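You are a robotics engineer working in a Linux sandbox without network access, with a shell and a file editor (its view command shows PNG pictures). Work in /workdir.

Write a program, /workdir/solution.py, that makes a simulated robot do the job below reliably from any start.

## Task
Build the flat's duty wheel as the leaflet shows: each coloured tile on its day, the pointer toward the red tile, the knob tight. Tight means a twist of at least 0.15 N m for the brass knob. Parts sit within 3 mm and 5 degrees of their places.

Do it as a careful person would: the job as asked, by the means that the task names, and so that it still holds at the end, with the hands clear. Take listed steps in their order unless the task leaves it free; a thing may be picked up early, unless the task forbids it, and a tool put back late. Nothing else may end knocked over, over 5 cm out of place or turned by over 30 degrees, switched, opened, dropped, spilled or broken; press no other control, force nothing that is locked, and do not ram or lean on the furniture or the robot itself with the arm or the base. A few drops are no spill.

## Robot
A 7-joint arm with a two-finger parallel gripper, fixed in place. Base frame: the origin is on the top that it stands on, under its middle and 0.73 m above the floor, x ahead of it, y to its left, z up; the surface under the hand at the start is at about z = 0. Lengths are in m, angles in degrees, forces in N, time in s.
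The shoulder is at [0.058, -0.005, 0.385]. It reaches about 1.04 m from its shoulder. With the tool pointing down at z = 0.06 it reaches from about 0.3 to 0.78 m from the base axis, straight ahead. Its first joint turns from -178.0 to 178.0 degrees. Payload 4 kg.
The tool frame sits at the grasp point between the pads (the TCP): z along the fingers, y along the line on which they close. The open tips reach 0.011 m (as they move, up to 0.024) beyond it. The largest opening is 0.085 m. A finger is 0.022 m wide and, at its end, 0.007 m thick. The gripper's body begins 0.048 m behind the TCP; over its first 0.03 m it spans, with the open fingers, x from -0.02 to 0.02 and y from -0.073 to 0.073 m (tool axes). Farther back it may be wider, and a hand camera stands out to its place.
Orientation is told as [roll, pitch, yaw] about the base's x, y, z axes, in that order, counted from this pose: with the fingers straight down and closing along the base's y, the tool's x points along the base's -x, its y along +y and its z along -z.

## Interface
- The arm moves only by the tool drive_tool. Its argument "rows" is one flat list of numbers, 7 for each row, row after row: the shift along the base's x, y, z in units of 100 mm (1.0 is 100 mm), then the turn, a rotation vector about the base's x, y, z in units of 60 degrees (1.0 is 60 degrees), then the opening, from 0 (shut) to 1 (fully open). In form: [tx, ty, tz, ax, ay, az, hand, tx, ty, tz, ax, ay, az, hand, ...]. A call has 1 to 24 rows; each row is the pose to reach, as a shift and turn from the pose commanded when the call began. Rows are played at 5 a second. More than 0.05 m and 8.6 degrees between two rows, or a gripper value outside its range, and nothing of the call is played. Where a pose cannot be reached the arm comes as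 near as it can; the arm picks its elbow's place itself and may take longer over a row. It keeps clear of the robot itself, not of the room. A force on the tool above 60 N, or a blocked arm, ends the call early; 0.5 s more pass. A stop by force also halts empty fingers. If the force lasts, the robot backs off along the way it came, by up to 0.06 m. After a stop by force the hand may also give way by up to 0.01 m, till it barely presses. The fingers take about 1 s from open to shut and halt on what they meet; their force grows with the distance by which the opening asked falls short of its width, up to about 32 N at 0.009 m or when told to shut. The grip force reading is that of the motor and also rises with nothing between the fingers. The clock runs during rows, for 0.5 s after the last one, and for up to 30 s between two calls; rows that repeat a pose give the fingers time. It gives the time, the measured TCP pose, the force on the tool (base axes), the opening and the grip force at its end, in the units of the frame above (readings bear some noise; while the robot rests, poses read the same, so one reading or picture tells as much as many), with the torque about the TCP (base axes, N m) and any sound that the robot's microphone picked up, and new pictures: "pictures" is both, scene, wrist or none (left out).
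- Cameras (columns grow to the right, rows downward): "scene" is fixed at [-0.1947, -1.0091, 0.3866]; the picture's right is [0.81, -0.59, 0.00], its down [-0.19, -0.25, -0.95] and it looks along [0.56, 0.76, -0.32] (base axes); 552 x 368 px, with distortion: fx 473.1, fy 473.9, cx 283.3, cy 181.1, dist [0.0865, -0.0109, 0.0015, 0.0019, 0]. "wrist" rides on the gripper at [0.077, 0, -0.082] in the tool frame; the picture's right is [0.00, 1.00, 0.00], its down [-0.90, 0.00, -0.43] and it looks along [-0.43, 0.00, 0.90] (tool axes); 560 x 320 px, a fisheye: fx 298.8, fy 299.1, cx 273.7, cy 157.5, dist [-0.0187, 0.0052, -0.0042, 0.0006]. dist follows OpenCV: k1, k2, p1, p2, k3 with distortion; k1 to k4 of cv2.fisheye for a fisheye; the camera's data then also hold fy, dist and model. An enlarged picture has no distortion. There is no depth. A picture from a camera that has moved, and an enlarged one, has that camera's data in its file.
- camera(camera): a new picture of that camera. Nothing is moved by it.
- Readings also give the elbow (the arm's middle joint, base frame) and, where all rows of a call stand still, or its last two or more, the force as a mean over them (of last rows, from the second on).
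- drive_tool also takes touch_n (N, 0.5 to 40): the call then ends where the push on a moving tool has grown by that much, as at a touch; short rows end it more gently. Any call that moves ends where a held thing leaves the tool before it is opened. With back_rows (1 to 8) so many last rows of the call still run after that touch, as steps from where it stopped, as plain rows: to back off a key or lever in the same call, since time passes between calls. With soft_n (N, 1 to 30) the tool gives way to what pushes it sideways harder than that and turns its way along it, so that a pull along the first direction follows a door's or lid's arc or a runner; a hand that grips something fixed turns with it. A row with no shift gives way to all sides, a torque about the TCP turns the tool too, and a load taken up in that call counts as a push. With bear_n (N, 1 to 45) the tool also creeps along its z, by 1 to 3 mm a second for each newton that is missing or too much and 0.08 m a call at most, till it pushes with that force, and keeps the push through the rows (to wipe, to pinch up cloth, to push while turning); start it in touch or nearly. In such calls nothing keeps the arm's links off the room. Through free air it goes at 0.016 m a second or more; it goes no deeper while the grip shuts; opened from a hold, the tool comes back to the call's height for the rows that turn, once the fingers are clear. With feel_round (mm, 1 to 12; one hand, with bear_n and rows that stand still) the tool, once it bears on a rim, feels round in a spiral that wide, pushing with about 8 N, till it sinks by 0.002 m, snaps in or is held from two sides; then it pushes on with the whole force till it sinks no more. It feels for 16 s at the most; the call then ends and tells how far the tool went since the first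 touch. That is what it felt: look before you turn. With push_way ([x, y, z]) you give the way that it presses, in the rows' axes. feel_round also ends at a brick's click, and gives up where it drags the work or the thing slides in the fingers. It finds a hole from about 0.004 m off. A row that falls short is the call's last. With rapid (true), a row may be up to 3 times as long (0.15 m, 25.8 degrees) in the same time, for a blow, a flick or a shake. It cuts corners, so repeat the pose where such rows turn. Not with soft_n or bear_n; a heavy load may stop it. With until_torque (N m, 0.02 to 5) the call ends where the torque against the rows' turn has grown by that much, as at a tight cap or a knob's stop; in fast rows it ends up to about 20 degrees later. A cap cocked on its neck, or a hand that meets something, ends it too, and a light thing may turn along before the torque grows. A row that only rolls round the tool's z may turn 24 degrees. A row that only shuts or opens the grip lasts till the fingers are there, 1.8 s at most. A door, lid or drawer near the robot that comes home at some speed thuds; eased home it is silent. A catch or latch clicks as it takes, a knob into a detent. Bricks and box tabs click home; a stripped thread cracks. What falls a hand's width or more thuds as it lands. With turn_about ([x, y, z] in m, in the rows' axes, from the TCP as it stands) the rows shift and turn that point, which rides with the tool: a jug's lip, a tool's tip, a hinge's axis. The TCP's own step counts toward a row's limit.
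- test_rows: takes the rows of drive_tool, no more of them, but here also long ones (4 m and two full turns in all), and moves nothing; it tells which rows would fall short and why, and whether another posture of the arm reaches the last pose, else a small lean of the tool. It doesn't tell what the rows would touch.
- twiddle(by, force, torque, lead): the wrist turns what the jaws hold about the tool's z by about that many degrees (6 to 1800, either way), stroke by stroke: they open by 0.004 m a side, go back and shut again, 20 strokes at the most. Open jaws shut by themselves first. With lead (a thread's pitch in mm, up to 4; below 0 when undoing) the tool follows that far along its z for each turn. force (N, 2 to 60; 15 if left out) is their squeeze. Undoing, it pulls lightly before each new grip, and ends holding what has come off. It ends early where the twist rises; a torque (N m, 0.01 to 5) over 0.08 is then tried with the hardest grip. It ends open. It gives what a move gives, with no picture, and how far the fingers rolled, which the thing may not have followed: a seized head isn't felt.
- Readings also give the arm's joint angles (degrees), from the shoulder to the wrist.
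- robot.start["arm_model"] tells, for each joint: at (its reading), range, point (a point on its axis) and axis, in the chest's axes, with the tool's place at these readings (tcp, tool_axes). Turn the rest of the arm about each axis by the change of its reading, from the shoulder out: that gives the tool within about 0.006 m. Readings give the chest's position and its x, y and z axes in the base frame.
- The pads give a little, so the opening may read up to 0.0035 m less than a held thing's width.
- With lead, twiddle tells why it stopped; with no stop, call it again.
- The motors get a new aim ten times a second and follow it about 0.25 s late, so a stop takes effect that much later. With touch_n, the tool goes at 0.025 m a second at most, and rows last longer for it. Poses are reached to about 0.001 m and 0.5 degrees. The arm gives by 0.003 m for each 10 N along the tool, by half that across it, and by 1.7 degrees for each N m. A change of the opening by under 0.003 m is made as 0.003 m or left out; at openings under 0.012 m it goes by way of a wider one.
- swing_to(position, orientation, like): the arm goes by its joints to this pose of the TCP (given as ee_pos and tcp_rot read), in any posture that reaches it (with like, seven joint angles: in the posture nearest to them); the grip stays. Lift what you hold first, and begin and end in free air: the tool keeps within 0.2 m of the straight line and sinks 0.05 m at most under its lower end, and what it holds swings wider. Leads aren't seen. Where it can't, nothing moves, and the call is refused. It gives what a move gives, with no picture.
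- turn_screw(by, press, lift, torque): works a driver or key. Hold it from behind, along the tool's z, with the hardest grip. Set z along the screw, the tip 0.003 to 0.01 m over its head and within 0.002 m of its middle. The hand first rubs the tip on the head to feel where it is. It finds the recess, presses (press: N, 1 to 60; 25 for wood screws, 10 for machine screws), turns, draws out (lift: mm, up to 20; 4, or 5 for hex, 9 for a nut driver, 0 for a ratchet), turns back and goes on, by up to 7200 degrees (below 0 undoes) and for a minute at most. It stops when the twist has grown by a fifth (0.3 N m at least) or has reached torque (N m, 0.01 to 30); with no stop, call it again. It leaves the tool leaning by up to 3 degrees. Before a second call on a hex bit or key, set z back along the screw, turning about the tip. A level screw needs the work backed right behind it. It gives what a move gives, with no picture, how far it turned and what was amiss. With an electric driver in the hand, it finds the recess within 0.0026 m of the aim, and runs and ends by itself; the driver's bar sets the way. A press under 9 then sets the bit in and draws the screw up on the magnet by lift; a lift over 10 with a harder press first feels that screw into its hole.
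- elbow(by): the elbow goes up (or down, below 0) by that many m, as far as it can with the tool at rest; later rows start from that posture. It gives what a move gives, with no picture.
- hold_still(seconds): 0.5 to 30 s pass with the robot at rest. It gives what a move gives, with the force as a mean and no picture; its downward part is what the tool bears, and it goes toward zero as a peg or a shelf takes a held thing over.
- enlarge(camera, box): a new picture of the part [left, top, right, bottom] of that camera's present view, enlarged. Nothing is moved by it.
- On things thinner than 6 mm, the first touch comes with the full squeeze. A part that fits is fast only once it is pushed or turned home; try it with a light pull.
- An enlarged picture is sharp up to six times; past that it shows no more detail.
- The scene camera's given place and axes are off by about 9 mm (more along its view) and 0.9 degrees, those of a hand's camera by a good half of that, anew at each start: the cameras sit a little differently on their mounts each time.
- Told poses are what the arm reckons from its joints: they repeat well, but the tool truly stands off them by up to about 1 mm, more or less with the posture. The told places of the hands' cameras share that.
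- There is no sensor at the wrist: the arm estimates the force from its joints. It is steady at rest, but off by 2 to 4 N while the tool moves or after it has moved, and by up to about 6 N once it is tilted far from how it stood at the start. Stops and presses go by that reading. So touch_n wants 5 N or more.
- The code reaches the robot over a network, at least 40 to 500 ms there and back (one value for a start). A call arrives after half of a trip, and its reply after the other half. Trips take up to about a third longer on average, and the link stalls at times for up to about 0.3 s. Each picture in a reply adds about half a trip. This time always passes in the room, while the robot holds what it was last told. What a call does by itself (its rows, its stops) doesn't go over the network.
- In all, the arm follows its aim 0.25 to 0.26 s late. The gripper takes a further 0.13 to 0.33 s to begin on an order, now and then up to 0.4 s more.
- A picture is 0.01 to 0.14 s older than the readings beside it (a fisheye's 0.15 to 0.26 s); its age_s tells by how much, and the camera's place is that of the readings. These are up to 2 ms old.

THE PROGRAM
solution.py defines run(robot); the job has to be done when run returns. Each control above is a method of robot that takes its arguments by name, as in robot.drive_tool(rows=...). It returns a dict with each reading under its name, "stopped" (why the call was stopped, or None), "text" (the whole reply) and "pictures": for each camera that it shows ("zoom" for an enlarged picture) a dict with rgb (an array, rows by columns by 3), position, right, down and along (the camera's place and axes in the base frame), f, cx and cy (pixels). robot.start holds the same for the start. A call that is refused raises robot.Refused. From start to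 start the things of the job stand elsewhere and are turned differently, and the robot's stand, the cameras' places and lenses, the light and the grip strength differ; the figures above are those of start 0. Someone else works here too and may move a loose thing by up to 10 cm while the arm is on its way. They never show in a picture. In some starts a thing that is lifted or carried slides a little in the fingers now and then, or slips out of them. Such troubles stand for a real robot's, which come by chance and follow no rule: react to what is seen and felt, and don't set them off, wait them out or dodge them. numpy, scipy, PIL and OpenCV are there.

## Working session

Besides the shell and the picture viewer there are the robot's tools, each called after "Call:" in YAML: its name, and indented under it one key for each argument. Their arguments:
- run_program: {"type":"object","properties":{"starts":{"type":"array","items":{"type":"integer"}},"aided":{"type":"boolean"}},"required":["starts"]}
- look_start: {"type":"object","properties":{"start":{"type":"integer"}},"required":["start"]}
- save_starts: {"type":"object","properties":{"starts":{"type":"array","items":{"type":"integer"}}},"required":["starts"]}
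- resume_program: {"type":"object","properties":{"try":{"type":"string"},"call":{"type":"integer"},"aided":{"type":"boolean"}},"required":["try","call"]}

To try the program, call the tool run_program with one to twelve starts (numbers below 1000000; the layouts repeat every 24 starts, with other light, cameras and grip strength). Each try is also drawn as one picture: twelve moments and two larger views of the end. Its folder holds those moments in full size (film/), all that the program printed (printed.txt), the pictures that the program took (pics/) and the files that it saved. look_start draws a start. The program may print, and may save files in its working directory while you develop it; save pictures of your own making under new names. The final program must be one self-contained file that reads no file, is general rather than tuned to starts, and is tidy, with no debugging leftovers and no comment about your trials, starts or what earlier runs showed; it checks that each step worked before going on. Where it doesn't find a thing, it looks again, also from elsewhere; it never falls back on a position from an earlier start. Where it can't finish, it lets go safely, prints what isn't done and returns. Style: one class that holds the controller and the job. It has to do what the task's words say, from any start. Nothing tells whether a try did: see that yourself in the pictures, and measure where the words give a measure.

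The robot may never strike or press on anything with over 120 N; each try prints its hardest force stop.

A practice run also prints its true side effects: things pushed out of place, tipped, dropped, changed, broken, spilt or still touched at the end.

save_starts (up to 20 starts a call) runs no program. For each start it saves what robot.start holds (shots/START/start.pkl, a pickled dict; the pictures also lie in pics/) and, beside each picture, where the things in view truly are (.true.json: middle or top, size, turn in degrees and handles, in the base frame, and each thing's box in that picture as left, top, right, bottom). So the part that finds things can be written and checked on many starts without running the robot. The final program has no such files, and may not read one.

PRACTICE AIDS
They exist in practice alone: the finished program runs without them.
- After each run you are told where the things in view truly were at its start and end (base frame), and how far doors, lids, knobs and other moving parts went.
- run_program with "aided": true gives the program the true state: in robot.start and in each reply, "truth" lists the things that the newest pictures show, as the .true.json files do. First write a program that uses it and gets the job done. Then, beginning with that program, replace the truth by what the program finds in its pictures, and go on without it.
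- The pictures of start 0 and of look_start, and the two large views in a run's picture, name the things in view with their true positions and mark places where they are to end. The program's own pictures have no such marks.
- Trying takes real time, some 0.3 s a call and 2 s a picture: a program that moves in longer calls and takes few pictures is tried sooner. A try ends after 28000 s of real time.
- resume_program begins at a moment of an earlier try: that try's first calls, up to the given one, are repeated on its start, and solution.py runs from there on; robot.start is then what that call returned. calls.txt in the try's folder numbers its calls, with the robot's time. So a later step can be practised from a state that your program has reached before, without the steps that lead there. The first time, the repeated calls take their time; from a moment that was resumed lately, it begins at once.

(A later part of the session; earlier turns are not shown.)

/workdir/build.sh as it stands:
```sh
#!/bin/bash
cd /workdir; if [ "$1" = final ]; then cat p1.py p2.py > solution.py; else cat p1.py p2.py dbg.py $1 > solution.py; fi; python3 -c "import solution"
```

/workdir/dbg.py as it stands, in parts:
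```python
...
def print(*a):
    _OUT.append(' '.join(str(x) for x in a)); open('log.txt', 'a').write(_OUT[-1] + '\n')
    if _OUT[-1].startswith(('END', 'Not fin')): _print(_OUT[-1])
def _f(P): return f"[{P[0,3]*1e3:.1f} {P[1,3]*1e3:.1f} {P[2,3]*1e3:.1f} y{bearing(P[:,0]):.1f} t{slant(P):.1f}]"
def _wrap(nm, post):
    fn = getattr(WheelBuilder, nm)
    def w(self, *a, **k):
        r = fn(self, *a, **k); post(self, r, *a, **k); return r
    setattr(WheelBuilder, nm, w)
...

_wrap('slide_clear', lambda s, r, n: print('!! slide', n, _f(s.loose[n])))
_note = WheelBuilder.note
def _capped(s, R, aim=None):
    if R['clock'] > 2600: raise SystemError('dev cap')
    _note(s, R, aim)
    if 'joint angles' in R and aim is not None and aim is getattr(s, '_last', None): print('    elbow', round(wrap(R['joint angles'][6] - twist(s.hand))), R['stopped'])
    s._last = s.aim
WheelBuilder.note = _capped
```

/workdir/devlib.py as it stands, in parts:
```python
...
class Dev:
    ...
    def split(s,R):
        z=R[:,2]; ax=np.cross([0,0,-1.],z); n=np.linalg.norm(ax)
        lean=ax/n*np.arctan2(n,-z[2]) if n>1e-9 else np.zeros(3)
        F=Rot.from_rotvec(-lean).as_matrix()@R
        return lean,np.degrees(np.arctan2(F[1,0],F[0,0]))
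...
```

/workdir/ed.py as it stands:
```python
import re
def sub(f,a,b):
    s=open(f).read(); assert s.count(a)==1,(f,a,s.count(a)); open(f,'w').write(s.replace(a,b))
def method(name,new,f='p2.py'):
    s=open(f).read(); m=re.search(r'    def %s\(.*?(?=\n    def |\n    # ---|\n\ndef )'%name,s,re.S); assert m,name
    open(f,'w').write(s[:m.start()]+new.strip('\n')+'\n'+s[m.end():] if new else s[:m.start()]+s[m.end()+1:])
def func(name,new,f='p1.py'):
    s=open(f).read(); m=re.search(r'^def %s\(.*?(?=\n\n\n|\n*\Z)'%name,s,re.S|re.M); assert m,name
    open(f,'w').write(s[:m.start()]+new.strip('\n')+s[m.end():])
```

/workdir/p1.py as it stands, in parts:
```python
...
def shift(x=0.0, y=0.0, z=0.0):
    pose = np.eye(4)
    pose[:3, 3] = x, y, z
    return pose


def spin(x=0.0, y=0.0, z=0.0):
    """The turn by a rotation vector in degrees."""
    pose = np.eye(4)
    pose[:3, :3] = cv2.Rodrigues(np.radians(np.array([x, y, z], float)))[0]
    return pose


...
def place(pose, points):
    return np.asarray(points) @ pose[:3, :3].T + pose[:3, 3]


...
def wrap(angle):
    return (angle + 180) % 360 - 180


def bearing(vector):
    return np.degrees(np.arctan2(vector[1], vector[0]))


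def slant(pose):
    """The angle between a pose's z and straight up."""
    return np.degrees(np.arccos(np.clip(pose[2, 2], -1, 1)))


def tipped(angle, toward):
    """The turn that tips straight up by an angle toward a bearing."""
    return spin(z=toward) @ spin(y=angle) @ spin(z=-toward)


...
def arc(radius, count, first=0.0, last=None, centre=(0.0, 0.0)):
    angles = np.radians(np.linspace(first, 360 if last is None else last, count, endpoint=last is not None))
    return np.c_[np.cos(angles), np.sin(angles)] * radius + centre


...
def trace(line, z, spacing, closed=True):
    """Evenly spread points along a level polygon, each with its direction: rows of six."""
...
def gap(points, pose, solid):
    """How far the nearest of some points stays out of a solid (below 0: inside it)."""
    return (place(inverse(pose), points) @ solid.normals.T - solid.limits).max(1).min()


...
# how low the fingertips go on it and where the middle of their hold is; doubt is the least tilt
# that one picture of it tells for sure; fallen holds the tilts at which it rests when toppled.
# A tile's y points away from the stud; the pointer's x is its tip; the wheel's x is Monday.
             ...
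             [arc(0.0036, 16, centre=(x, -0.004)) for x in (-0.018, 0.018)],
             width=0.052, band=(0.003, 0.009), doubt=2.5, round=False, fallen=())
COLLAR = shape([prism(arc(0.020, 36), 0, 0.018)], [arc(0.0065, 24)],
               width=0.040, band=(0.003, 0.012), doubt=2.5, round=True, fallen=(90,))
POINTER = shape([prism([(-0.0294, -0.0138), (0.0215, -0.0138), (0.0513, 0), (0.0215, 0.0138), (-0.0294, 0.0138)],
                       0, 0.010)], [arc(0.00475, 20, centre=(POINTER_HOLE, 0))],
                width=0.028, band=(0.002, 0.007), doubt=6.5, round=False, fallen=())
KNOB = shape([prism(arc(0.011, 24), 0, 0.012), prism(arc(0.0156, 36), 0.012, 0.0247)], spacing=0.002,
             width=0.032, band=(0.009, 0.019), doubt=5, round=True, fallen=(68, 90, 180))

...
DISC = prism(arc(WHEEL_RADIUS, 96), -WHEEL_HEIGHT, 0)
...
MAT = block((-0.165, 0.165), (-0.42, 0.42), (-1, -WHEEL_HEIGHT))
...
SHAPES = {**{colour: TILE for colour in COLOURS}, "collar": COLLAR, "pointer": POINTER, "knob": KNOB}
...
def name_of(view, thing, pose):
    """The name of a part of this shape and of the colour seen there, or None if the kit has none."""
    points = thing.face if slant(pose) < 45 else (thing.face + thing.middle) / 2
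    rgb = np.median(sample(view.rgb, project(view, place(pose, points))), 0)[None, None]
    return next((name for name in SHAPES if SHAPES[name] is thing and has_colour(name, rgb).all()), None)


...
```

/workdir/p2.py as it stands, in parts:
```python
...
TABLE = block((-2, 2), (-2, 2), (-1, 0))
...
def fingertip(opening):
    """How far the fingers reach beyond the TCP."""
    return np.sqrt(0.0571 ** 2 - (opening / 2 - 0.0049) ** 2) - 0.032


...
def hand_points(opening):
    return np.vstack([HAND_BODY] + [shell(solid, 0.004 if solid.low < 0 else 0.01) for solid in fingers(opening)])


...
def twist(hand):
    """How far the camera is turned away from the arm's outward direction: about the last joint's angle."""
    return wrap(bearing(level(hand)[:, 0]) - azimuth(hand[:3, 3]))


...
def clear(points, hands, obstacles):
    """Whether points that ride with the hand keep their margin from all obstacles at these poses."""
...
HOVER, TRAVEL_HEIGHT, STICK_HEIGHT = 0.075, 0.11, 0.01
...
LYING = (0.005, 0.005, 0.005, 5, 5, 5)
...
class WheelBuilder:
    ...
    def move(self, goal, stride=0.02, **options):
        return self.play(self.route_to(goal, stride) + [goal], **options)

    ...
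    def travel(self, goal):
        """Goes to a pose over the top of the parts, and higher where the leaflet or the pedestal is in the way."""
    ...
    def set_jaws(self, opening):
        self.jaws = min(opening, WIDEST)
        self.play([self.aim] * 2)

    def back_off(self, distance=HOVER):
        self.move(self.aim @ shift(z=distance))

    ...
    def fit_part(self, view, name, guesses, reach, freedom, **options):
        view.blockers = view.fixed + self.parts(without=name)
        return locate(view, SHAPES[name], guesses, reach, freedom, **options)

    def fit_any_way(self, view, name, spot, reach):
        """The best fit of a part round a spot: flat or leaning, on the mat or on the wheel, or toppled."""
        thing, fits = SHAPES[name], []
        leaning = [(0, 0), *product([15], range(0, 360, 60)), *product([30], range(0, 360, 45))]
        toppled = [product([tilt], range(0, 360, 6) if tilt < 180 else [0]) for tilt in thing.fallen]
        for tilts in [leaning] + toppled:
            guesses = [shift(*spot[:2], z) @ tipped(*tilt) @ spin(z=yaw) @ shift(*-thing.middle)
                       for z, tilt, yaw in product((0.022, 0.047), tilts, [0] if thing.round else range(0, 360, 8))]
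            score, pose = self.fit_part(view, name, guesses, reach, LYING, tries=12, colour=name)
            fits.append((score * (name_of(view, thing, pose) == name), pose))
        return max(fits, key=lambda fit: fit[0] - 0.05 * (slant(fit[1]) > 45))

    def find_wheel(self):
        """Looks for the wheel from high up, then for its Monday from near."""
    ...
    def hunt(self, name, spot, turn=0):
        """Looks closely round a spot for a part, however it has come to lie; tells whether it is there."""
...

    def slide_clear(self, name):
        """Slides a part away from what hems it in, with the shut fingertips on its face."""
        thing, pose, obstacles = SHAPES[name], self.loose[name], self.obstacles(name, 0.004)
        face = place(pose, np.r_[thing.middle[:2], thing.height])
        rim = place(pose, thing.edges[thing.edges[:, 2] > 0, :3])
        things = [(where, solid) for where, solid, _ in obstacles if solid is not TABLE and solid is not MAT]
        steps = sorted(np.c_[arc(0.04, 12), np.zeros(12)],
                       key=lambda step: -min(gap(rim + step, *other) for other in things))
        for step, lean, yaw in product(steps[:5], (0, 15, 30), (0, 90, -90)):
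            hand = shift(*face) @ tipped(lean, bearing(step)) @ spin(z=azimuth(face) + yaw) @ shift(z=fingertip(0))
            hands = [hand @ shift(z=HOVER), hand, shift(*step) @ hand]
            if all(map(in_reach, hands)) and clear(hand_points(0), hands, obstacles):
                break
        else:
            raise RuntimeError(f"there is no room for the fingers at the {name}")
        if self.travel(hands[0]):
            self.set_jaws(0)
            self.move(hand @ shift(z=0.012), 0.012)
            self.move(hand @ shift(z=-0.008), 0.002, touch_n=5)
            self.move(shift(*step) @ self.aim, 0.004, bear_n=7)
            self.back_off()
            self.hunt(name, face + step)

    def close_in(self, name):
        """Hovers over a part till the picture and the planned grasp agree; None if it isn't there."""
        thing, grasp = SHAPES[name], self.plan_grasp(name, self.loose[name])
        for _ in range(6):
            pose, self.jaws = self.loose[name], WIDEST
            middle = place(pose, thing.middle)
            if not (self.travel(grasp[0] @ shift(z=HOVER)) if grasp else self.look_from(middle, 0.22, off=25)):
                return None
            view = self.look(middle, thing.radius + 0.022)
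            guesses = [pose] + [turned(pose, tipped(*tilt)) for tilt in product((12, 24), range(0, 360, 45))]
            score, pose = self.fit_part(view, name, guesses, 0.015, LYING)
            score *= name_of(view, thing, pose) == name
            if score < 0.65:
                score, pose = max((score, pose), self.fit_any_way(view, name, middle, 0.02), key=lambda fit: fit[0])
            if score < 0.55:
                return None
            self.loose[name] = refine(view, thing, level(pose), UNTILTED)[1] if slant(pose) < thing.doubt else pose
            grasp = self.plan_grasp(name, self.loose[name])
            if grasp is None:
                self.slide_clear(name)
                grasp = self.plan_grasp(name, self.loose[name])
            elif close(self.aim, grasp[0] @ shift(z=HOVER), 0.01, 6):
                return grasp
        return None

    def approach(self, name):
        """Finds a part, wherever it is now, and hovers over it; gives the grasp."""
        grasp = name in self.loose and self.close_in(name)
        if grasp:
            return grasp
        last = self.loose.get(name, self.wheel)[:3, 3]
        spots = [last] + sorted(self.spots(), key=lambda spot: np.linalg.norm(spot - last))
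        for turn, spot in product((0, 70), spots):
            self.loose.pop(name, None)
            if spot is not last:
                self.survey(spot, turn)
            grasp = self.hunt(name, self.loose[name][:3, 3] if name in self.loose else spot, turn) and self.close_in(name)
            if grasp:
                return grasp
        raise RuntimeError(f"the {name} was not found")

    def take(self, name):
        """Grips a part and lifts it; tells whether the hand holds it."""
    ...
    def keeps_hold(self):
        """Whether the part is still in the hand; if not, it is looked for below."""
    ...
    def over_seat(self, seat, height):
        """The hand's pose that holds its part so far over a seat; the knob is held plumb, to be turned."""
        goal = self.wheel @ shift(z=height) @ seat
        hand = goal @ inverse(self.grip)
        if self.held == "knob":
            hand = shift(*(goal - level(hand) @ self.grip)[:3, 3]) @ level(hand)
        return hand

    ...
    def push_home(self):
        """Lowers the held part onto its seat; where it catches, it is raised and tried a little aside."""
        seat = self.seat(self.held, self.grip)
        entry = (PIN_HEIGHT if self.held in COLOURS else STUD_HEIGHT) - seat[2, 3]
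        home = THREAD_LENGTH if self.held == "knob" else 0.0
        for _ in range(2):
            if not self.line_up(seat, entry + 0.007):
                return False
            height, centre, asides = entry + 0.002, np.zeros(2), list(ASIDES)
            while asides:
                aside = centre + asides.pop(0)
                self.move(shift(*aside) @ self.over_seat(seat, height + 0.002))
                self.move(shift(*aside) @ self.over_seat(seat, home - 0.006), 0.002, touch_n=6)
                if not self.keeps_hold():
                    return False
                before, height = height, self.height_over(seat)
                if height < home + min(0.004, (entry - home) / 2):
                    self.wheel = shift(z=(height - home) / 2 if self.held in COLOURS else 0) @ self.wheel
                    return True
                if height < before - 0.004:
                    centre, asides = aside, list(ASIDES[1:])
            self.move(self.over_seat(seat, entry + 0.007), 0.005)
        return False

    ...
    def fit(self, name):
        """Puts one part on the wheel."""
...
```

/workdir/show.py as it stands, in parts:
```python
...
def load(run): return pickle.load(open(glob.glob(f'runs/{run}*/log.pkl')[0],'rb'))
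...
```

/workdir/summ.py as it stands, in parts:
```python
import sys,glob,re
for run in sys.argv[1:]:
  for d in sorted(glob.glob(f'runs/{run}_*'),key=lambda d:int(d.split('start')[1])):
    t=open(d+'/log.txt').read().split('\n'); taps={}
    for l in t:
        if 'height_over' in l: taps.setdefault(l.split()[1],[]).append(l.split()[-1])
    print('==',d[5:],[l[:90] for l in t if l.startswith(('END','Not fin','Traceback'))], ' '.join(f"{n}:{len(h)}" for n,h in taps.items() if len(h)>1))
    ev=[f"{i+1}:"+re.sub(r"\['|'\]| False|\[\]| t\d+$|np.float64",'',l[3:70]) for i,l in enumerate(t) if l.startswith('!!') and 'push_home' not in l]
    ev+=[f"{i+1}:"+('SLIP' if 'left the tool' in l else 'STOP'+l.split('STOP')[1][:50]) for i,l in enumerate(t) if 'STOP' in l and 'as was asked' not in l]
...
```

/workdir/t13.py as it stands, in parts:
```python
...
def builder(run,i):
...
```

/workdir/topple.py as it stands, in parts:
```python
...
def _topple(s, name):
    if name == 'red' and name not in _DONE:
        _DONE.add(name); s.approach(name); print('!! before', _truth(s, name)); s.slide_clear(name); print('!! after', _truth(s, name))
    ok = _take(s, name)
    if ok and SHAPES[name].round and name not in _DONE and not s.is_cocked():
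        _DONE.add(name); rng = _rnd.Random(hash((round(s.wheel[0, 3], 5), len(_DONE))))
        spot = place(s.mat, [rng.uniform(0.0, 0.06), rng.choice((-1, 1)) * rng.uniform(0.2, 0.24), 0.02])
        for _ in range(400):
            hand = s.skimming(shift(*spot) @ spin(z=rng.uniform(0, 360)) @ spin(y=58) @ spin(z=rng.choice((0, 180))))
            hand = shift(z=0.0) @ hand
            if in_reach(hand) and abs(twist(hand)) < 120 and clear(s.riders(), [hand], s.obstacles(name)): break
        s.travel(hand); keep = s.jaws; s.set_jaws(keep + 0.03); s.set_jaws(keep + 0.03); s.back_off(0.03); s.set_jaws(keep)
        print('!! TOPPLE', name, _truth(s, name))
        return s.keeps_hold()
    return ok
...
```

```bash
cd /workdir; python3 - <<'E'
from ed import *
sub('p1.py',"fallen holds the tilts at which it rests when toppled.","tilts are those at which it may come to lie.")
sub('p1.py',"doubt=2.5, round=False, fallen=())","doubt=2.5, round=False, tilts=(0, 15, 30))")
sub('p1.py',"doubt=2.5, round=True, fallen=(90,))","doubt=2.5, round=True, tilts=(0, 15, 30, 45, 60, 90))")
sub('p1.py',"doubt=6.5, round=False, fallen=())","doubt=6.5, round=False, tilts=(0, 15, 30))")
sub('p1.py',"doubt=5, round=True, fallen=(68, 90, 180))","doubt=5, round=True, tilts=(0, 15, 30, 45, 68, 90, 180))")
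method('fit_any_way','''
    def fit_any_way(self, view, name, spot, reach):
        """The best fit of a part round a spot: flat, leaning or toppled, on the mat or on the wheel."""
        thing, fits = SHAPES[name], []
        for tilt in thing.tilts:
            count = 1 + int(np.sin(np.radians(tilt)) * (59 if thing.round else 16))
            guesses = [shift(*spot[:2], z) @ tipped(tilt, 360 * way / count) @ spin(z=yaw) @ shift(*-thing.middle)
                       for z, way, yaw in product((0.022, 0.047), range(count), [0] if thing.round else range(0, 360, 8))]
            score, pose = self.fit_part(view, name, guesses, reach, LYING, tries=6, colour=name)
            real = name_of(view, thing, pose) == name and gap([place(pose, thing.middle)], self.wheel, DISC) > 0
            fits.append((score * real - 0.002 * min(25, slant(pose)), pose))
        return max(fits, key=lambda fit: fit[0])
''')
method('slide_clear','''
    def push_clear(self, name):
        """Pushes a part away from what hems it in, with the shut fingertips; tells whether that was done."""
        thing, pose, obstacles = SHAPES[name], self.loose[name], self.obstacles(name, 0.004)
        middle, edges = place(pose, thing.middle), place(pose, thing.edges[:, :3])
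        things = [(where, solid) for where, solid, _ in obstacles if solid is not TABLE and solid is not MAT]
        ways = sorted(np.c_[arc(1, 24), np.zeros(24)],
                      key=lambda way: -min(gap(edges + 0.03 * way, *other) for other in things))
        for way, lean, yaw in product(ways[:12], (0, 20), (90, -90, 0, 180)):
            tip = middle - way * (((middle - edges) @ way).max() + 0.014)
            hand = shift(*tip) @ tipped(lean, bearing(way)) @ spin(z=bearing(way) + yaw) @ shift(z=fingertip(0))
            hands = [shift(z=HOVER) @ hand, hand, shift(*0.04 * way) @ hand]
            if (all(map(in_reach, hands)) and abs(twist(hand)) < 150 and clear(hand_points(0), hands, obstacles)
                    and self.travel(hands[0])):
                self.set_jaws(0)
                if self.move(hand, 0.005, touch_n=6):
                    self.move(hands[2], 0.005, touch_n=8)
                self.back_off()
                return self.hunt(name, middle + 0.03 * way)
        return False
''')
sub('p2.py','''            if score < 0.65:
                score, pose = max((score, pose), self.fit_any_way(view, name, middle, 0.02), key=lambda fit: fit[0])
            if score < 0.55:
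''','''            if score < (0.8 if thing.round else 0.6):
                score, pose = max((score, pose), self.fit_any_way(view, name, middle, 0.02), key=lambda fit: fit[0])
            if score < (0.62 if thing.round else 0.55):
''')
sub('p2.py','''                self.slide_clear(name)
''','''                if not self.push_clear(name):
                    return None
''')
sub('p2.py','''raise RuntimeError(f"the {name} was not found")

    def take''','''raise RuntimeError(f"the {name} was not found where the fingers can take it")

    def take''')
sub('p2.py','''                self.move(shift(*aside) @ self.over_seat(seat, home - 0.006), 0.002, touch_n=6)
                if not self.keeps_hold():
                    return False
''','''                unhindered = self.move(shift(*aside) @ self.over_seat(seat, home - 0.008), 0.002, touch_n=6)
                if not self.keeps_hold() or unhindered:
                    return False
''')
sub('dbg.py',"""_wrap('slide_clear', lambda s, r, n: print('!! slide', n, _f(s.loose[n])))""","""_wrap('push_clear', lambda s, r, n: print('!! push', n, r, _f(s.loose[n])))""")
sub('dbg.py',"""    if 'joint angles' in R and aim is not None and aim is getattr(s, '_last', None): print('    elbow', round(wrap(R['joint angles'][6] - twist(s.hand))), R['stopped'])
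    s._last = s.aim
""","")
sub('topple.py',"s.slide_clear(name)","s.push_clear(name)")
E
cat > t17.py <<'E'
exec(open('t14.py').read().split("\nif __name__")[0])
import multiprocessing as mp
def job(run):
    L=load(run); out=[]
    for i,e in enumerate(L):
        f=e['fits']
        if f and f[0][0] in('knob','collar') and not e['held'] and e['view']['focal'][0]>800:
            n=f[0][0]; b,e,v=builder(run,i); s,P=b.fit_any_way(v,n,place(f[0][2],SHAPES[n].middle),.02)
            out.append(f"{n[0]}{i}:{f[0][1]:.2f}/{slant(f[0][2]):.0f}>{s:.2f}/{slant(P):.0f}")
    return run+' '+' '.join(out)
runs=[d[5:] for d in sorted(glob.glob('runs/017_*')+glob.glob('runs/019_*'))]
with mp.Pool(min(8,mp.cpu_count())) as p: print('\n'.join(p.map(job,runs)))
for run,i,n,sp in (('019_start43',17,'collar',[.29,-.1]),('019_start46',29,'knob',[.32,-.09]),('018_start41',20,'blue',[.39,-.29]),('018_start41',20,'knob',[.39,-.29]),('018_start41',20,'collar',[.39,-.29]),('018_start42',62,'collar',[.28,-.29])):
    b,e,v=builder(run,i); t0=time.time(); s,P=b.fit_any_way(v,n,np.array(sp),.125); print(n,round(s,2),(place(P,SHAPES[n].middle)*1e3).round(),round(slant(P)),round(time.time()-t0,1))
E
OMP_NUM_THREADS=1 timeout 560 python3 t17.py; grep -h -B1 "height_over" runs/017_*/log.txt runs/018*/log.txt | grep "touch_n" | grep -vc STOP
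```

```text
017_start25 c44:0.92/0>0.92/0 k50:0.82/1>0.82/1 k51:0.24/13>0.36/32 k53:0.82/1>0.81/1 k54:0.91/1>0.90/1
017_start26 c41:0.95/0>0.96/1 c42:0.91/0>0.92/0 k50:0.80/1>0.82/1 k51:0.92/1>0.92/1
017_start27 c36:0.94/13>0.91/13 c37:0.93/13>0.91/13 k50:0.80/1>0.83/1 k51:0.91/1>0.91/0 k52:0.15/5>0.27/89 k54:0.89/1>0.89/1 k55:0.18/5>0.00/0 k57:0.87/0>0.89/0
017_start29 c44:0.93/1>0.94/0 c45:0.91/0>0.92/0 k60:0.63/1>0.80/1 k61:0.91/1>0.91/1
017_start30 c37:0.83/16>0.90/17 c38:0.94/17>0.90/17 k46:0.56/2>0.81/1 k47:0.92/1>0.90/1 k51:0.91/0>0.91/0
017_start31 c40:0.91/22>0.87/23 c41:0.90/23>0.86/23 k49:0.60/0>0.79/1 k50:0.89/1>0.89/1
017_start32 c42:0.87/0>0.89/0 k49:0.82/1>0.83/1 k50:0.91/1>0.91/1
017_start34 c39:0.92/0>0.93/0 k45:0.81/1>0.83/1 k46:0.84/1>0.84/1 k47:0.89/0>0.90/1
017_start36 c43:0.90/0>0.91/0 c44:0.90/0>0.90/0 k50:0.81/0>0.83/0 k51:0.93/1>0.92/1
017_start37 c36:0.93/0>0.93/0 c37:0.15/3>0.90/1 c39:0.94/0>0.94/0 k47:0.85/1>0.85/1 k48:0.90/0>0.89/0
017_start38 
017_start39 c37:0.88/0>0.89/0 c38:0.87/0>0.88/0 k45:0.80/1>0.81/1 k46:0.91/1>0.91/1
019_start43 c16:0.93/0>0.93/0 c18:0.56/84>0.23/6
019_start45 c16:0.93/0>0.93/0 c18:0.94/0>0.94/0 k25:0.82/1>0.83/1 k26:0.88/0>0.84/1 k28:0.45/7>0.81/90 k29:0.79/88>0.73/88 k30:0.88/1>0.88/1
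019_start46 c17:0.91/0>0.91/1 c18:0.91/0>0.90/0 c20:0.86/28>0.81/28 k27:0.81/1>0.80/1 k28:0.92/1>0.91/1 k30:0.67/1>0.77/179 k31:0.73/2>0.76/179 k34:0.36/6>0.19/177 k36:0.76/41>0.70/42 k37:0.84/45>0.79/45
collar 0.76 [275. -83.  22.] 40 4.8
knob 0.92 [335. -95.  18.] 15 5.2
blue 0.72 [ 405. -259.   27.] 30 4.5
knob 0.5 [ 394. -302.   28.] 41 4.9
collar 0.68 [ 405. -306.   29.] 90 4.5
collar 0.94 [ 279. -282.   50.] 0 4.9
3
```

```bash
cd /workdir; grep -B1 "height_over" runs/017_*/log.txt runs/018*/log.txt | grep -A1 "touch_n" | grep -v "^--" | paste - - | grep -v STOP | cut -c1-330; grep -h -B1 "height_over" runs/017_*/log.txt runs/018*/log.txt runs/019*/log.txt | grep -v "^--" | paste - - | grep STOP | sed -E 's/.* err ([0-9.]+) .*height_over ([a-z]+) .* (-?[0-9.]+)$/\2 \1 \3/' | awk '$2<4.5' | sort -k2 -n | head -20 | tr '\n' ';'
```

```text
runs/017_start31/log.txt-    t254 play n20 {'touch_n': 8} [296.8 -327.1 49.1 y-52.6 t0.4] err 3.2 0.2 F[-2.2, -0.4, 5.8] o0.0389 j7 4.6 	runs/017_start31/log.txt:  height_over -0.8
runs/017_start37/log.txt-    t290 play n24 {'touch_n': 8} [296.8 -327.0 52.7 y-54.2 t4.1] err 3.6 0.3 F[-1.2, 0.5, 14.0] o0.0389 j7 -45.2 	runs/017_start37/log.txt:  height_over -0.4
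runs/017_start39/log.txt-    t255 play n24 {'touch_n': 8} [296.1 -276.0 52.0 y-50.5 t0.2] err 3.5 0.4 F[-1.3, 4.7, 8.7] o0.0388 j7 3.6 	runs/017_start39/log.txt:  height_over -0.5
```

```bash
cd /workdir; cat > t18.py <<'E'
exec(open('t14.py').read().split("\nif __name__")[0])
E0=KNOB.edges.copy()
for r in (0,.0042,.0046,.005,.0054,.0058):
    KNOB.edges=np.vstack([E0,trace(arc(r,16),0,.001)]) if r else E0
    o=[]
    for i in (29,30,31):
        b,e,v=builder('019_start46',i); s,P=b.fit_part(v,'knob',[shift(.336,-.097,.022)@spin(x=180)@shift(*-KNOB.middle)],.02,LYING); o.append((round(float(s),2),(place(P,KNOB.middle)*1e3).round().tolist()))
    print(r,o)
E
python3 t18.py
```

```text
0 [(0.68, [336.0, -96.0, 27.0]), (0.83, [336.0, -98.0, 23.0]), (0.82, [335.0, -98.0, 24.0])]
0.0042 [(0.65, [337.0, -96.0, 28.0]), (0.74, [335.0, -97.0, 23.0]), (0.75, [335.0, -98.0, 24.0])]
0.0046 [(0.69, [336.0, -96.0, 28.0]), (0.7, [335.0, -97.0, 23.0]), (0.72, [335.0, -98.0, 24.0])]
0.005 [(0.72, [336.0, -96.0, 27.0]), (0.71, [336.0, -98.0, 24.0]), (0.71, [335.0, -98.0, 25.0])]
0.0054 [(0.7, [336.0, -95.0, 25.0]), (0.84, [336.0, -98.0, 24.0]), (0.83, [335.0, -98.0, 25.0])]
0.0058 [(0.64, [336.0, -95.0, 24.0]), (0.8, [335.0, -97.0, 23.0]), (0.8, [335.0, -98.0, 24.0])]
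```

```bash
cd /workdir; ./build.sh topple.py
```

```text
(no output)
```

Call:
run_program:
  starts: [43,46,47]
  aided: true

```text
start 43: the program ran to its end; ended at 604 s after 205 calls; force stops 0; side effects: none; picture: runs/020_start43/film.png
truly, at the start (base frame, m): red duty tile middle [0.411, -0.527, 0.016], turned -101.0 degrees; blue duty tile middle [0.285, 0.005, 0.016], turned -102.0 degrees; white duty tile middle [0.265, -0.662, 0.016], turned 115.0 degrees; green duty tile middle [0.376, -0.108, 0.016], turned -70.0 degrees; orange duty tile middle [0.417, 0.078, 0.016], turned -44.0 degrees; purple duty tile middle [0.285, -0.525, 0.016], turned -99.0 degrees; yellow duty tile middle [0.285, -0.125, 0.016], turned -87.0 degrees; wooden collar middle [0.185, -0.125, 0.017], turned -90.0 degrees; black pointer middle [0.195, -0.642, 0.023], turned -180.0 degrees; brass knob middle [0.185, -0.015, 0.021], turned -90.0 degrees
truly, at the end (base frame, m): red duty tile middle [0.36, -0.351, 0.034], turned -113.0 degrees; blue duty tile middle [0.285, 0.005, 0.016], turned -102.0 degrees; white duty tile middle [0.265, -0.662, 0.016], turned 115.0 degrees; green duty tile middle [0.376, -0.108, 0.016], turned -70.0 degrees; orange duty tile middle [0.417, 0.078, 0.016], turned -44.0 degrees; purple duty tile middle [0.285, -0.525, 0.016], turned -99.0 degrees; yellow duty tile middle [0.285, -0.125, 0.016], turned -87.0 degrees; wooden collar middle [0.296, -0.324, 0.035], turned -171.0 degrees; black pointer middle [0.311, -0.33, 0.049], turned -113.0 degrees; brass knob middle [0.296, -0.323, 0.067], turned -89.0 degrees; duty wheel base middle [0.308, -0.329, 0.037], turned -113.0 degrees; grey craft mat middle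 [0.295, -0.325, 0.009], turned -90.0 degrees; duty wheel leaflet middle [0.607, -0.3, 0.133], turned -96.0 degrees
END t 603.9 seated 4

start 46: the program ran to its end; ended at 783 s after 449 calls; force stops 0; side effects: none; picture: runs/020_start46/film.png
truly, at the start (base frame, m): red duty tile middle [0.422, -0.511, 0.016], turned 145.0 degrees; blue duty tile middle [0.307, -0.024, 0.016], turned 176.0 degrees; white duty tile middle [0.355, -0.625, 0.016], turned -130.0 degrees; green duty tile middle [0.46, -0.132, 0.016], turned 90.0 degrees; orange duty tile middle [0.379, 0.056, 0.016], turned 164.0 degrees; purple duty tile middle [0.307, -0.499, 0.016], turned -175.0 degrees; yellow duty tile middle [0.285, -0.125, 0.016], turned -87.0 degrees; wooden collar middle [0.11, -0.361, 0.009], turned -1.0 degrees; black pointer middle [0.195, -0.642, 0.023], turned -180.0 degrees; brass knob middle [0.185, -0.015, 0.021], turned -90.0 degrees; duty wheel base middle [0.309, -0.325, 0.037], turned -90.0 degrees; duty wheel leaflet middle [0.616, -0.443, 0.133], turned -89.0 degrees; grey craft mat middle [0.295, -0.325, 0.009], turned -90.0 degrees
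truly, at the end (base frame, m): red duty tile middle [0.364, -0.325, 0.034], turned -90.0 degrees; blue duty tile middle [0.307, -0.024, 0.016], turned 176.0 degrees; white duty tile middle [0.355, -0.625, 0.016], turned -130.0 degrees; green duty tile middle [0.46, -0.132, 0.016], turned 90.0 degrees; orange duty tile middle [0.379, 0.056, 0.016], turned 164.0 degrees; purple duty tile middle [0.307, -0.499, 0.016], turned -175.0 degrees; yellow duty tile middle [0.262, -0.15, 0.016], turned -46.0 degrees; wooden collar middle [0.295, -0.325, 0.035], turned -122.0 degrees; black pointer middle [0.311, -0.324, 0.049], turned -90.0 degrees; brass knob middle [0.396, -0.054, 0.023], turned -9.0 degrees; duty wheel base middle [0.308, -0.325, 0.037], turned -90.0 degrees; grey craft mat middle [0.295, -0.325, 0.009], turned -90.0 degrees
Not finished: the knob was not found where the fingers can take it. Still to do: knob
END t 782.6 seated 3

start 47: the program ran to its end; ended at 610 s after 200 calls; force stops 0; side effects: none; picture: runs/020_start47/film.png
truly, at the start (base frame, m): red duty tile middle [0.413, -0.493, 0.016], turned 129.0 degrees; blue duty tile middle [0.285, 0.022, 0.016], turned -165.0 degrees; white duty tile middle [0.276, -0.612, 0.016], turned -40.0 degrees; green duty tile middle [0.427, -0.07, 0.016], turned 155.0 degrees; orange duty tile middle [0.424, 0.055, 0.016], turned -65.0 degrees; purple duty tile middle [0.301, -0.473, 0.016], turned -21.0 degrees; yellow duty tile middle [0.285, -0.075, 0.016], turned -87.0 degrees; wooden collar middle [0.185, -0.075, 0.017], turned -90.0 degrees; black pointer middle [0.195, -0.592, 0.023], turned 180.0 degrees; brass knob middle [0.185, 0.035, 0.021], turned -90.0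 degrees; duty wheel leaflet middle [0.628, -0.224, 0.133], turned -85.0 degrees; duty wheel base middle [0.309, -0.275, 0.037], turned -90.0 degrees; grey craft mat middle [0.295, -0.275, 0.009], turned -90.0 degrees
truly, at the end (base frame, m): red duty tile middle [0.365, -0.275, 0.034], turned -91.0 degrees; blue duty tile middle [0.285, 0.022, 0.016], turned -165.0 degrees; white duty tile middle [0.276, -0.612, 0.016], turned -40.0 degrees; green duty tile middle [0.428, -0.069, 0.016], turned 155.0 degrees; orange duty tile middle [0.425, 0.053, 0.016], turned -66.0 degrees; purple duty tile middle [0.301, -0.473, 0.016], turned -21.0 degrees; yellow duty tile middle [0.285, -0.075, 0.016], turned -87.0 degrees; wooden collar middle [0.295, -0.275, 0.035], turned 159.0 degrees; black pointer middle [0.312, -0.275, 0.049], turned -90.0 degrees; brass knob middle [0.295, -0.275, 0.067], turned 89.0 degrees; duty wheel base middle [0.309, -0.275, 0.037], turned -90.0 degrees; grey craft mat middle [0.295, -0.275, 0.009], turned -90.0 degrees; duty wheel leaflet middle [0.628, -0.224, 0.133], turned -85.0 degrees
END t 609.4 seated 4
```

```bash
cd /workdir; python3 summ.py 020; grep -h twiddle runs/020_start43/log.txt | cut -c60-230; n=$(grep -n "TOPPLE knob" runs/020_start46/log.txt | cut -d: -f1); awk -v n=$n 'NR>=n' runs/020_start46/log.txt | grep -v "play n[0-9]*  .*err [0-2]\.[0-9] 0\." | awk '!/#[0-9]+ knob/ || $3>0.62' | cut -c1-150 | head -50
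```

```text
== 020_start43 ['END t 603.9 seated 4'] pointer:2
    28:before [([0.411, -0.527, 0.016], 0)]|39:push red True [381.8 -534.9 17.5 y-84.4 t1.4]|40:after [([0.381, -0.534, 0.016], 0)]|79:TOPPLE collar [([0.364, -0.206, 0.028], 90)]|194:TOPPLE knob [([0.359, -0.535, 0.023], 90)]|351:sits_right pointer
== 020_start46 ['Not finished: the knob was not found where the fingers can take it. Still to do: knob', 'END t 782.6 seated 3'] collar:2 pointer:4
    28:before [([0.422, -0.511, 0.016], 0)]|39:push red True [399.6 -532.7 17.3 y134.8 t1.9]|40:after [([0.401, -0.531, 0.016], 0)]|86:TOPPLE collar [([0.308, -0.122, 0.032], 0)]|200:TOPPLE knob [([0.286, -0.095, 0.021], 180)]|204:hunt knob|216:hunt knob|220:hunt knob|224:hunt knob|228:hunt knob|232:hunt knob|236:hunt knob|240:hunt knob|244:hunt knob|248:hunt knob|252:hunt knob|256:hunt knob|260:hunt knob|496:hunt knob|500:hunt knob|504:hunt knob|508:hunt knob|512:hunt knob|516:hunt knob|520:hunt knob|524:hunt knob|528:hunt knob|532:hunt knob|536:hunt knob|540:hunt knob|578:hunt knob|589:hunt knob|593:hunt knob|627:hunt knob|631:hunt knob|635:hunt knob|639:hunt knob|643:hunt knob|645:hunt knob|203:STOP None|215:STOP None|217:STOP None|219:STOP None|221:STOP None|223:STOP None|225:STOP None|227:STOP None|229:STOP None|231:STOP None|233:STOP None|235:STOP None|237:STOP None|239:STOP None|241:S
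== 020_start47 ['END t 609.4 seated 4'] 
    28:before [([0.413, -0.493, 0.016], 0)]|39:push red True [403.7 -525.2 15.3 y126.6 t1.3]|40:after [([0.404, -0.524, 0.016], 0)]|79:TOPPLE collar [([0.372, -0.02, 0.017], 0)]|173:TOPPLE knob [([0.314, -0.139, 0.023], 90)]|220:take knob|235:take knob|250:take knob|265:take knob
1.25} None {'fingers rolled': 720.0, 'strokes': 5, 'ee_pos': [0.2955, -0.3241, 0.0914], 'tcp_rot': [0.4, 0.4, -53.9], 'opening': 0.0476, 'clock': 440.4, 'contact_force': [
1.25} None {'fingers rolled': 720.0, 'strokes': 5, 'ee_pos': [0.2959, -0.325, 0.0898], 'tcp_rot': [0.3, 0.3, -54.6], 'opening': 0.0476, 'clock': 503.7, 'contact_force': [0
1.25} None {'fingers rolled': 720.0, 'strokes': 5, 'ee_pos': [0.296, -0.3255, 0.0873], 'tcp_rot': [0.8, 0.0, -54.1], 'opening': 0.0476, 'clock': 566.0, 'contact_force': [0
1.25} the twist at the wrist rose to the torque asked for {'fingers rolled': 42.0, 'strokes': 4, 'ee_pos': [0.2953, -0.327, 0.086], 'tcp_rot': [-0.4, -1.0, 77.3], 'opening
!! TOPPLE knob [([0.286, -0.095, 0.021], 180)]
    t255 play n35  [347.0 -101.0 229.3 y-11.3 t6.3] err 5.5 7.5 F[0.0, -1.4, -0.8] o0.0848 j7 -175.5 STOP None
!! hunt ['knob'] False t255
  plan knob ('[286.8 -108.1 114.4 y-38.9 t58.2]', -6, '[0.0 0.0 -40.0 y0.0 t0.0]', 0.048)
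    t265 play n9  [329.5 -113.4 217.0 y-21.5 t12.3] err 30.1 10.7 F[1.2, -1.1, -1.2] o0.0848 j7 -174.8 STOP None
!! hunt ['knob'] False t265
    t266 play n5  [331.0 -112.6 226.2 y-20.3 t11.2] err 159.7 11.2 F[2.5, 0.4, -1.6] o0.0848 j7 -175.3 STOP None
  #30 survey {}
    t268 play n3  [331.4 -110.7 227.0 y-19.4 t10.9] err 48.9 10.4 F[1.8, 0.1, -1.2] o0.0848 j7 -175.5 STOP None
!! hunt ['knob'] False t268
    t270 play n5  [327.6 -114.8 238.2 y-19.9 t10.6] err 131.5 13.1 F[1.7, -0.5, -1.1] o0.0848 j7 -174.7 STOP None
  #30 survey {}
    t271 play n4  [323.0 -115.6 237.0 y-19.8 t9.8] err 57.0 16.8 F[2.8, -0.1, 0.8] o0.0848 j7 -175.1 STOP None
!! hunt ['knob'] False t271
    t273 play n7  [329.7 -119.7 242.8 y-19.8 t9.9] err 237.4 14.4 F[1.1, -0.1, -0.1] o0.0848 j7 -175.1 STOP None
  #30 survey {}
    t275 play n5  [339.6 -125.0 242.3 y-19.8 t9.9] err 158.7 13.8 F[-1.4, 0.2, 1.2] o0.0848 j7 -176.5 STOP None
!! hunt ['knob'] False t275
    t276 play n8  [349.6 -114.0 252.1 y-17.2 t10.4] err 264.8 32.9 F[-0.6, 0.4, 0.4] o0.0848 j7 -176.1 STOP None
  #30 survey {}
    t278 play n7  [362.0 -96.1 249.7 y-13.1 t10.9] err 197.9 28.7 F[0.6, -3.0, 2.3] o0.0848 j7 -176.7 STOP None
!! hunt ['knob'] False t278
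    t280 play n9  [360.8 -118.5 261.4 y-16.6 t11.6] err 265.6 43.7 F[0.9, 2.2, 1.8] o0.0848 j7 -174.1 STOP None
  #30 survey {}
    t281 play n7  [356.1 -143.5 258.2 y-20.6 t11.8] err 200.8 39.5 F[1.7, 0.9, 1.7] o0.0848 j7 -174.5 STOP None
!! hunt ['knob'] False t281
    t283 play n9  [342.3 -170.8 269.8 y-25.9 t12.0] err 291.2 53.6 F[2.4, 0.0, 0.6] o0.0848 j7 -175.7 STOP None
  #30 survey {}
    t285 play n9  [321.9 -200.7 265.5 y-31.6 t12.3] err 229.5 47.6 F[1.7, 2.4, 1.9] o0.0848 j7 -174.3 STOP None
!! hunt ['knob'] False t285
    t286 play n10  [339.3 -223.6 275.3 y-32.5 t12.2] err 329.9 17.9 F[1.3, 2.0, 1.9] o0.0848 j7 -176.5 STOP None
  #30 survey {}
    t288 play n8  [357.0 -248.8 270.9 y-33.6 t13.2] err 261.7 16.3 F[1.5, -0.5, 2.2] o0.0848 j7 -176.5 STOP None
!! hunt ['knob'] False t288
    t290 play n12  [340.4 -281.2 280.9 y-38.6 t13.3] err 377.2 54.7 F[1.1, 1.8, 2.0] o0.0848 j7 -175.3 STOP None
  #30 survey {}
    t292 play n10  [310.9 -320.2 275.3 y-45.3 t14.3] err 307.6 47.9 F[2.9, 0.9, 3.1] o0.0848 j7 -174.8 STOP None
!! hunt ['knob'] False t292
    t294 play n9  [313.7 -343.6 283.7 y-46.7 t14.3] err 284.6 23.4 F[1.5, 1.2, 0.3] o0.0848 j7 -175.0 STOP None
  #30 survey {}
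    t295 play n8  [314.8 -366.8 279.6 y-48.6 t14.5] err 228.0 21.3 F[0.9, 0.7, 2.6] o0.0848 j7 -176.4 STOP None
!! hunt ['knob'] False t295
    t297 play n11  [310.3 -400.8 289.9 y-51.2 t14.8] err 341.4 30.4 F[0.2, 2.4, 2.1] o0.0848 j7 -176.3 STOP None
  #30 survey {}
    t299 play n9  [299.0 -447.1 281.2 y-55.0 t15.4] err 267.9 26.6 F[1.0, 0.5, 2.1] o0.0848 j7 -175.0 STOP None
!! hunt ['knob'] False t299
    t301 play n8  [311.7 -481.9 295.9 y-55.8 t16.9] err 237.2 13.5 F[0.3, 0.6, 1.8] o0.0848 j7 -175.6 STOP None
  #30 survey {}
    t303 play n7  [326.9 -520.4 286.1 y-56.1 t17.5] err 211.4 9.2 F[-0.6, 0.5, 2.0] o0.0848 j7 -176.3 STOP None
!! hunt ['knob'] False t303
```

```bash
cd /workdir; ls -d runs/015* runs/016*; for d in runs/016*; do cut -c1-260 $d/printed.txt | tail -24; done; sed -n 1,60p runs/016*/solution.py | head -5; tail -30 $(ls -d runs/016* | head -1)/solution.py
```

```text
runs/015_start20
runs/016_start20
(-154.0, 0.069, -90.0, -90.0, {})
400 0.06  400.0 3 (167.0, 0.068, -90.0, -90.0, {}) []
144 0.06  144.0 3 (23.0, 0.067, -90.0, -90.0, {}) []
144 0.06  144.0 2 (-121.0, 0.067, -90.0, -90.0, {}) []
144 0.06 the twist at the wrist rose to the torque asked for 31.0 2 (-154.0, 0.067, -90.0, -90.0, {}) []
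144 0.1 the twist at the wrist rose to the torque asked for 2.0 2 (-154.0, 0.067, -90.0, -90.0, {}) []
144 0.15 the twist at the wrist rose to the torque asked for 2.0 2 (-160.0, 0.067, -90.0, -90.0, {}) []
144 0.2 the twist at the wrist rose to the torque asked for 1.0 2 (-163.0, 0.067, -90.0, -90.0, {}) []
144 0.25 the twist at the wrist rose to the torque asked for 1.0 2 (-164.0, 0.067, -90.0, -90.0, {}) []
144 0.3 the twist at the wrist rose to the torque asked for 2.0 2 (-165.0, 0.067, -90.0, -90.0, {}) []
144 0.4 the twist at the wrist rose to the torque asked for 1.0 2 (-170.0, 0.067, -90.0, -90.0, {}) []
import numpy as np
def run(robot):
    def state():
        r=robot.camera(camera='scene'); T={t['name']:t for t in r['truth']}
        k=T.get('brass knob',{}); w=T.get('duty wheel base',{})
import numpy as np
def run(robot):
    def state():
        r=robot.camera(camera='scene'); T={t['name']:t for t in r['truth']}
        k=T.get('brass knob',{}); w=T.get('duty wheel base',{})
        return k.get('yaw'),k.get('centre',[0]*3)[2],w.get('yaw'),T.get('black pointer',{}).get('yaw'),{q:k[q] for q in k if q not in('name','centre','size','yaw','box','foot_top_z','tilt')}
    print(state())
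    for by,tq in [(400,.06),(144,.06),(144,.06),(144,.06),(144,.1),(144,.15),(144,.2),(144,.25),(144,.3),(144,.4)]:
        r=robot.twiddle(by=by,force=15,torque=tq,lead=1.25)
        print(by,tq,(r['stopped'] or '')[:60],r['fingers rolled'],r['strokes'],state(),[l for l in r['text'].split('\n') if 'sound' in l or 'heard' in l])
```

```bash
cd /workdir; n=$(grep -n "TOPPLE knob" runs/020_start46/log.txt | cut -d: -f1); sed -n "$((n-8)),$((n+3))p" runs/020_start46/log.txt | cut -c1-150; echo; sed -n '173,290p' runs/020_start47/log.txt | grep -v "play n[0-9]*  .*err [0-2]\.[0-9] 0\." | awk '!/#[0-9]+ knob/ || $3>0.62' | cut -c1-165 | head -36
```

```text
    t226 play n2  [369.4 -83.8 41.7 y59.9 t0.1] err 0.2 0.1 F[0.7, -0.5, 3.1] o0.0307 j7 170.6 
    t227 play n5 {'touch_n': 8} [370.1 -84.2 57.8 y59.9 t0.2] err 0.8 0.1 F[0.8, -0.7, -1.2] o0.0307 j7 171.5 
take ['knob'] True t227
    t237 play n29  [309.6 -86.4 94.2 y-136.9 t58.2] err 0.4 0.3 F[2.1, -1.3, -1.0] o0.0307 j7 70.8 
    t238 play n2  [309.6 -86.3 94.2 y-136.8 t58.2] err 0.4 0.2 F[2.1, -1.3, 0.2] o0.0499 j7 70.8 
    t239 play n2  [309.6 -86.4 94.2 y-136.8 t58.2] err 0.2 0.2 F[2.2, -1.3, 0.2] o0.0499 j7 70.8 
    t240 play n3  [291.0 -104.0 110.7 y-136.8 t58.2] err 0.6 0.1 F[1.3, 0.3, -0.3] o0.0499 j7 74.6 
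    t242 play n2  [291.1 -104.0 110.7 y-136.8 t58.2] err 0.5 0.1 F[1.3, 0.3, -0.2] o0.0198 j7 74.6 
!! TOPPLE knob [([0.286, -0.095, 0.021], 180)]
    t243 play n2  [291.1 -104.0 110.6 y-136.8 t58.2] err 0.2 0.1 F[1.3, 0.3, -0.3] o0.04 j7 74.6 
    t245 play n5  [244.2 -147.3 149.7 y-136.7 t58.1] err 0.4 0.1 F[2.3, -0.7, -0.1] o0.04 j7 82.3 
    t255 play n35  [347.0 -101.0 229.3 y-11.3 t6.3] err 5.5 7.5 F[0.0, -1.4, -0.8] o0.0848 j7 -175.5 STOP None

!! TOPPLE knob [([0.314, -0.139, 0.023], 90)]
  #28 knob 0.67 [326.0 -144.4 29.2 y54.3 t85.8] knob  
hunt ['knob'] True t268
  plan knob ('[310.1 -123.7 48.4 y-20.9 t32.4]', 2, '[18.1 -0.0 -26.9 y-0.0 t72.0]', 0.048)
  #29 knob 0.74 [325.8 -144.1 27.9 y59.0 t88.8] knob  
  #29 knob 0.73 [325.7 -144.2 27.7 y58.9 t89.2] knob  
  plan knob ('[310.3 -123.5 46.1 y-22.7 t32.3]', 1, '[18.4 0.0 -25.6 y0.0 t76.0]', 0.048)
    t284 play n7 {'touch_n': 8} [310.4 -123.4 46.3 y-22.9 t32.3] err 0.3 0.2 F[-0.4, -1.6, 0.2] o0.0484 j7 -56.2 
    t289 play n8 {'touch_n': 8} [310.5 -123.0 80.6 y-22.9 t32.3] err 0.4 0.1 F[1.1, 0.6, -2.3] o0.0308 j7 -53.9 
take ['knob'] True t289
    t299 play n11 {'touch_n': 6} [373.2 -84.1 49.7 y-106.8 t14.0] err 17.1 0.3 F[-0.2, -0.3, -0.1] o0.0308 j7 18.1 STOP stopped in row 6: the force on the tool chang
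set_aside [] None t303
  plan knob ('[376.9 -71.9 40.4 y-106.8 t58.0]', -94, '[10.1 0.0 -37.1 y0.0 t32.0]', 0.048)
  #30 knob 0.79 [367.2 -107.7 24.0 y-147.2 t88.6] knob  
  #30 knob 0.78 [367.2 -107.8 23.8 y-15.2 t88.3] knob  
  plan knob ('[377.4 -71.8 34.8 y-106.0 t60.6]', -93, '[8.9 0.0 -37.8 y-0.0 t28.0]', 0.048)
    t315 play n8 {'touch_n': 8} [381.7 -60.7 42.7 y-106.9 t60.7] err 14.3 0.6 F[1.1, -1.1, 2.9] o0.048 j7 4.9 STOP stopped in row 6: the force on the tool changed by
!! take ['knob'] False t317
  plan knob ('[377.0 -73.4 37.2 y-106.0 t52.6]', -93, '[11.2 0.0 -36.4 y-0.0 t36.0]', 0.048)
  #31 knob 0.79 [367.1 -107.3 24.6 y166.5 t89.4] knob  
  #31 knob 0.78 [367.0 -107.5 24.2 y-15.5 t89.0] knob  
  plan knob ('[376.8 -72.8 37.3 y-105.8 t53.4]', -93, '[11.2 0.0 -36.4 y-0.0 t36.0]', 0.048)
    t328 play n7 {'touch_n': 8} [378.9 -64.7 44.4 y-105.7 t53.4] err 11.0 0.1 F[0.9, -0.2, 1.1] o0.048 j7 4.4 STOP stopped in row 6: the force on the tool changed by
!! take ['knob'] False t330
  plan knob ('[376.3 -74.6 39.5 y-105.8 t45.4]', -92, '[13.2 0.0 -34.7 y0.0 t44.0]', 0.048)
  #32 knob 0.79 [367.2 -107.2 25.0 y-175.5 t88.7] knob  
  #32 knob 0.78 [367.2 -107.2 25.0 y-15.6 t88.8] knob  
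  plan knob ('[376.4 -74.7 40.4 y-105.9 t44.7]', -93, '[13.2 0.0 -34.7 y0.0 t44.0]', 0.048)
    t341 play n7 {'touch_n': 8} [376.7 -73.6 44.9 y-106.3 t45.1] err 4.7 0.5 F[0.4, -0.1, -0.2] o0.048 j7 3.7 STOP stopped in row 7: the force on the tool changed by
!! take ['knob'] False t343
  plan knob ('[380.1 -75.7 39.9 y-91.2 t46.6]', -86, '[13.2 0.0 -34.7 y0.0 t44.0]', 0.048)
  #33 knob 0.79 [367.6 -107.2 25.6 y-30.7 t89.1] knob  
  #33 knob 0.79 [367.6 -107.2 25.5 y-15.8 t89.0] knob  
  plan knob ('[380.7 -74.7 39.2 y-89.3 t50.7]', -86, '[12.2 -0.0 -35.6 y0.0 t40.0]', 0.048)
    t354 play n8 {'touch_n': 8} [388.3 -63.4 51.9 y-89.4 t50.6] err 18.6 0.2 F[0.8, -0.6, 1.7] o0.048 j7 24.6 STOP stopped in row 5: the force on the tool changed by
!! take ['knob'] False t356
```

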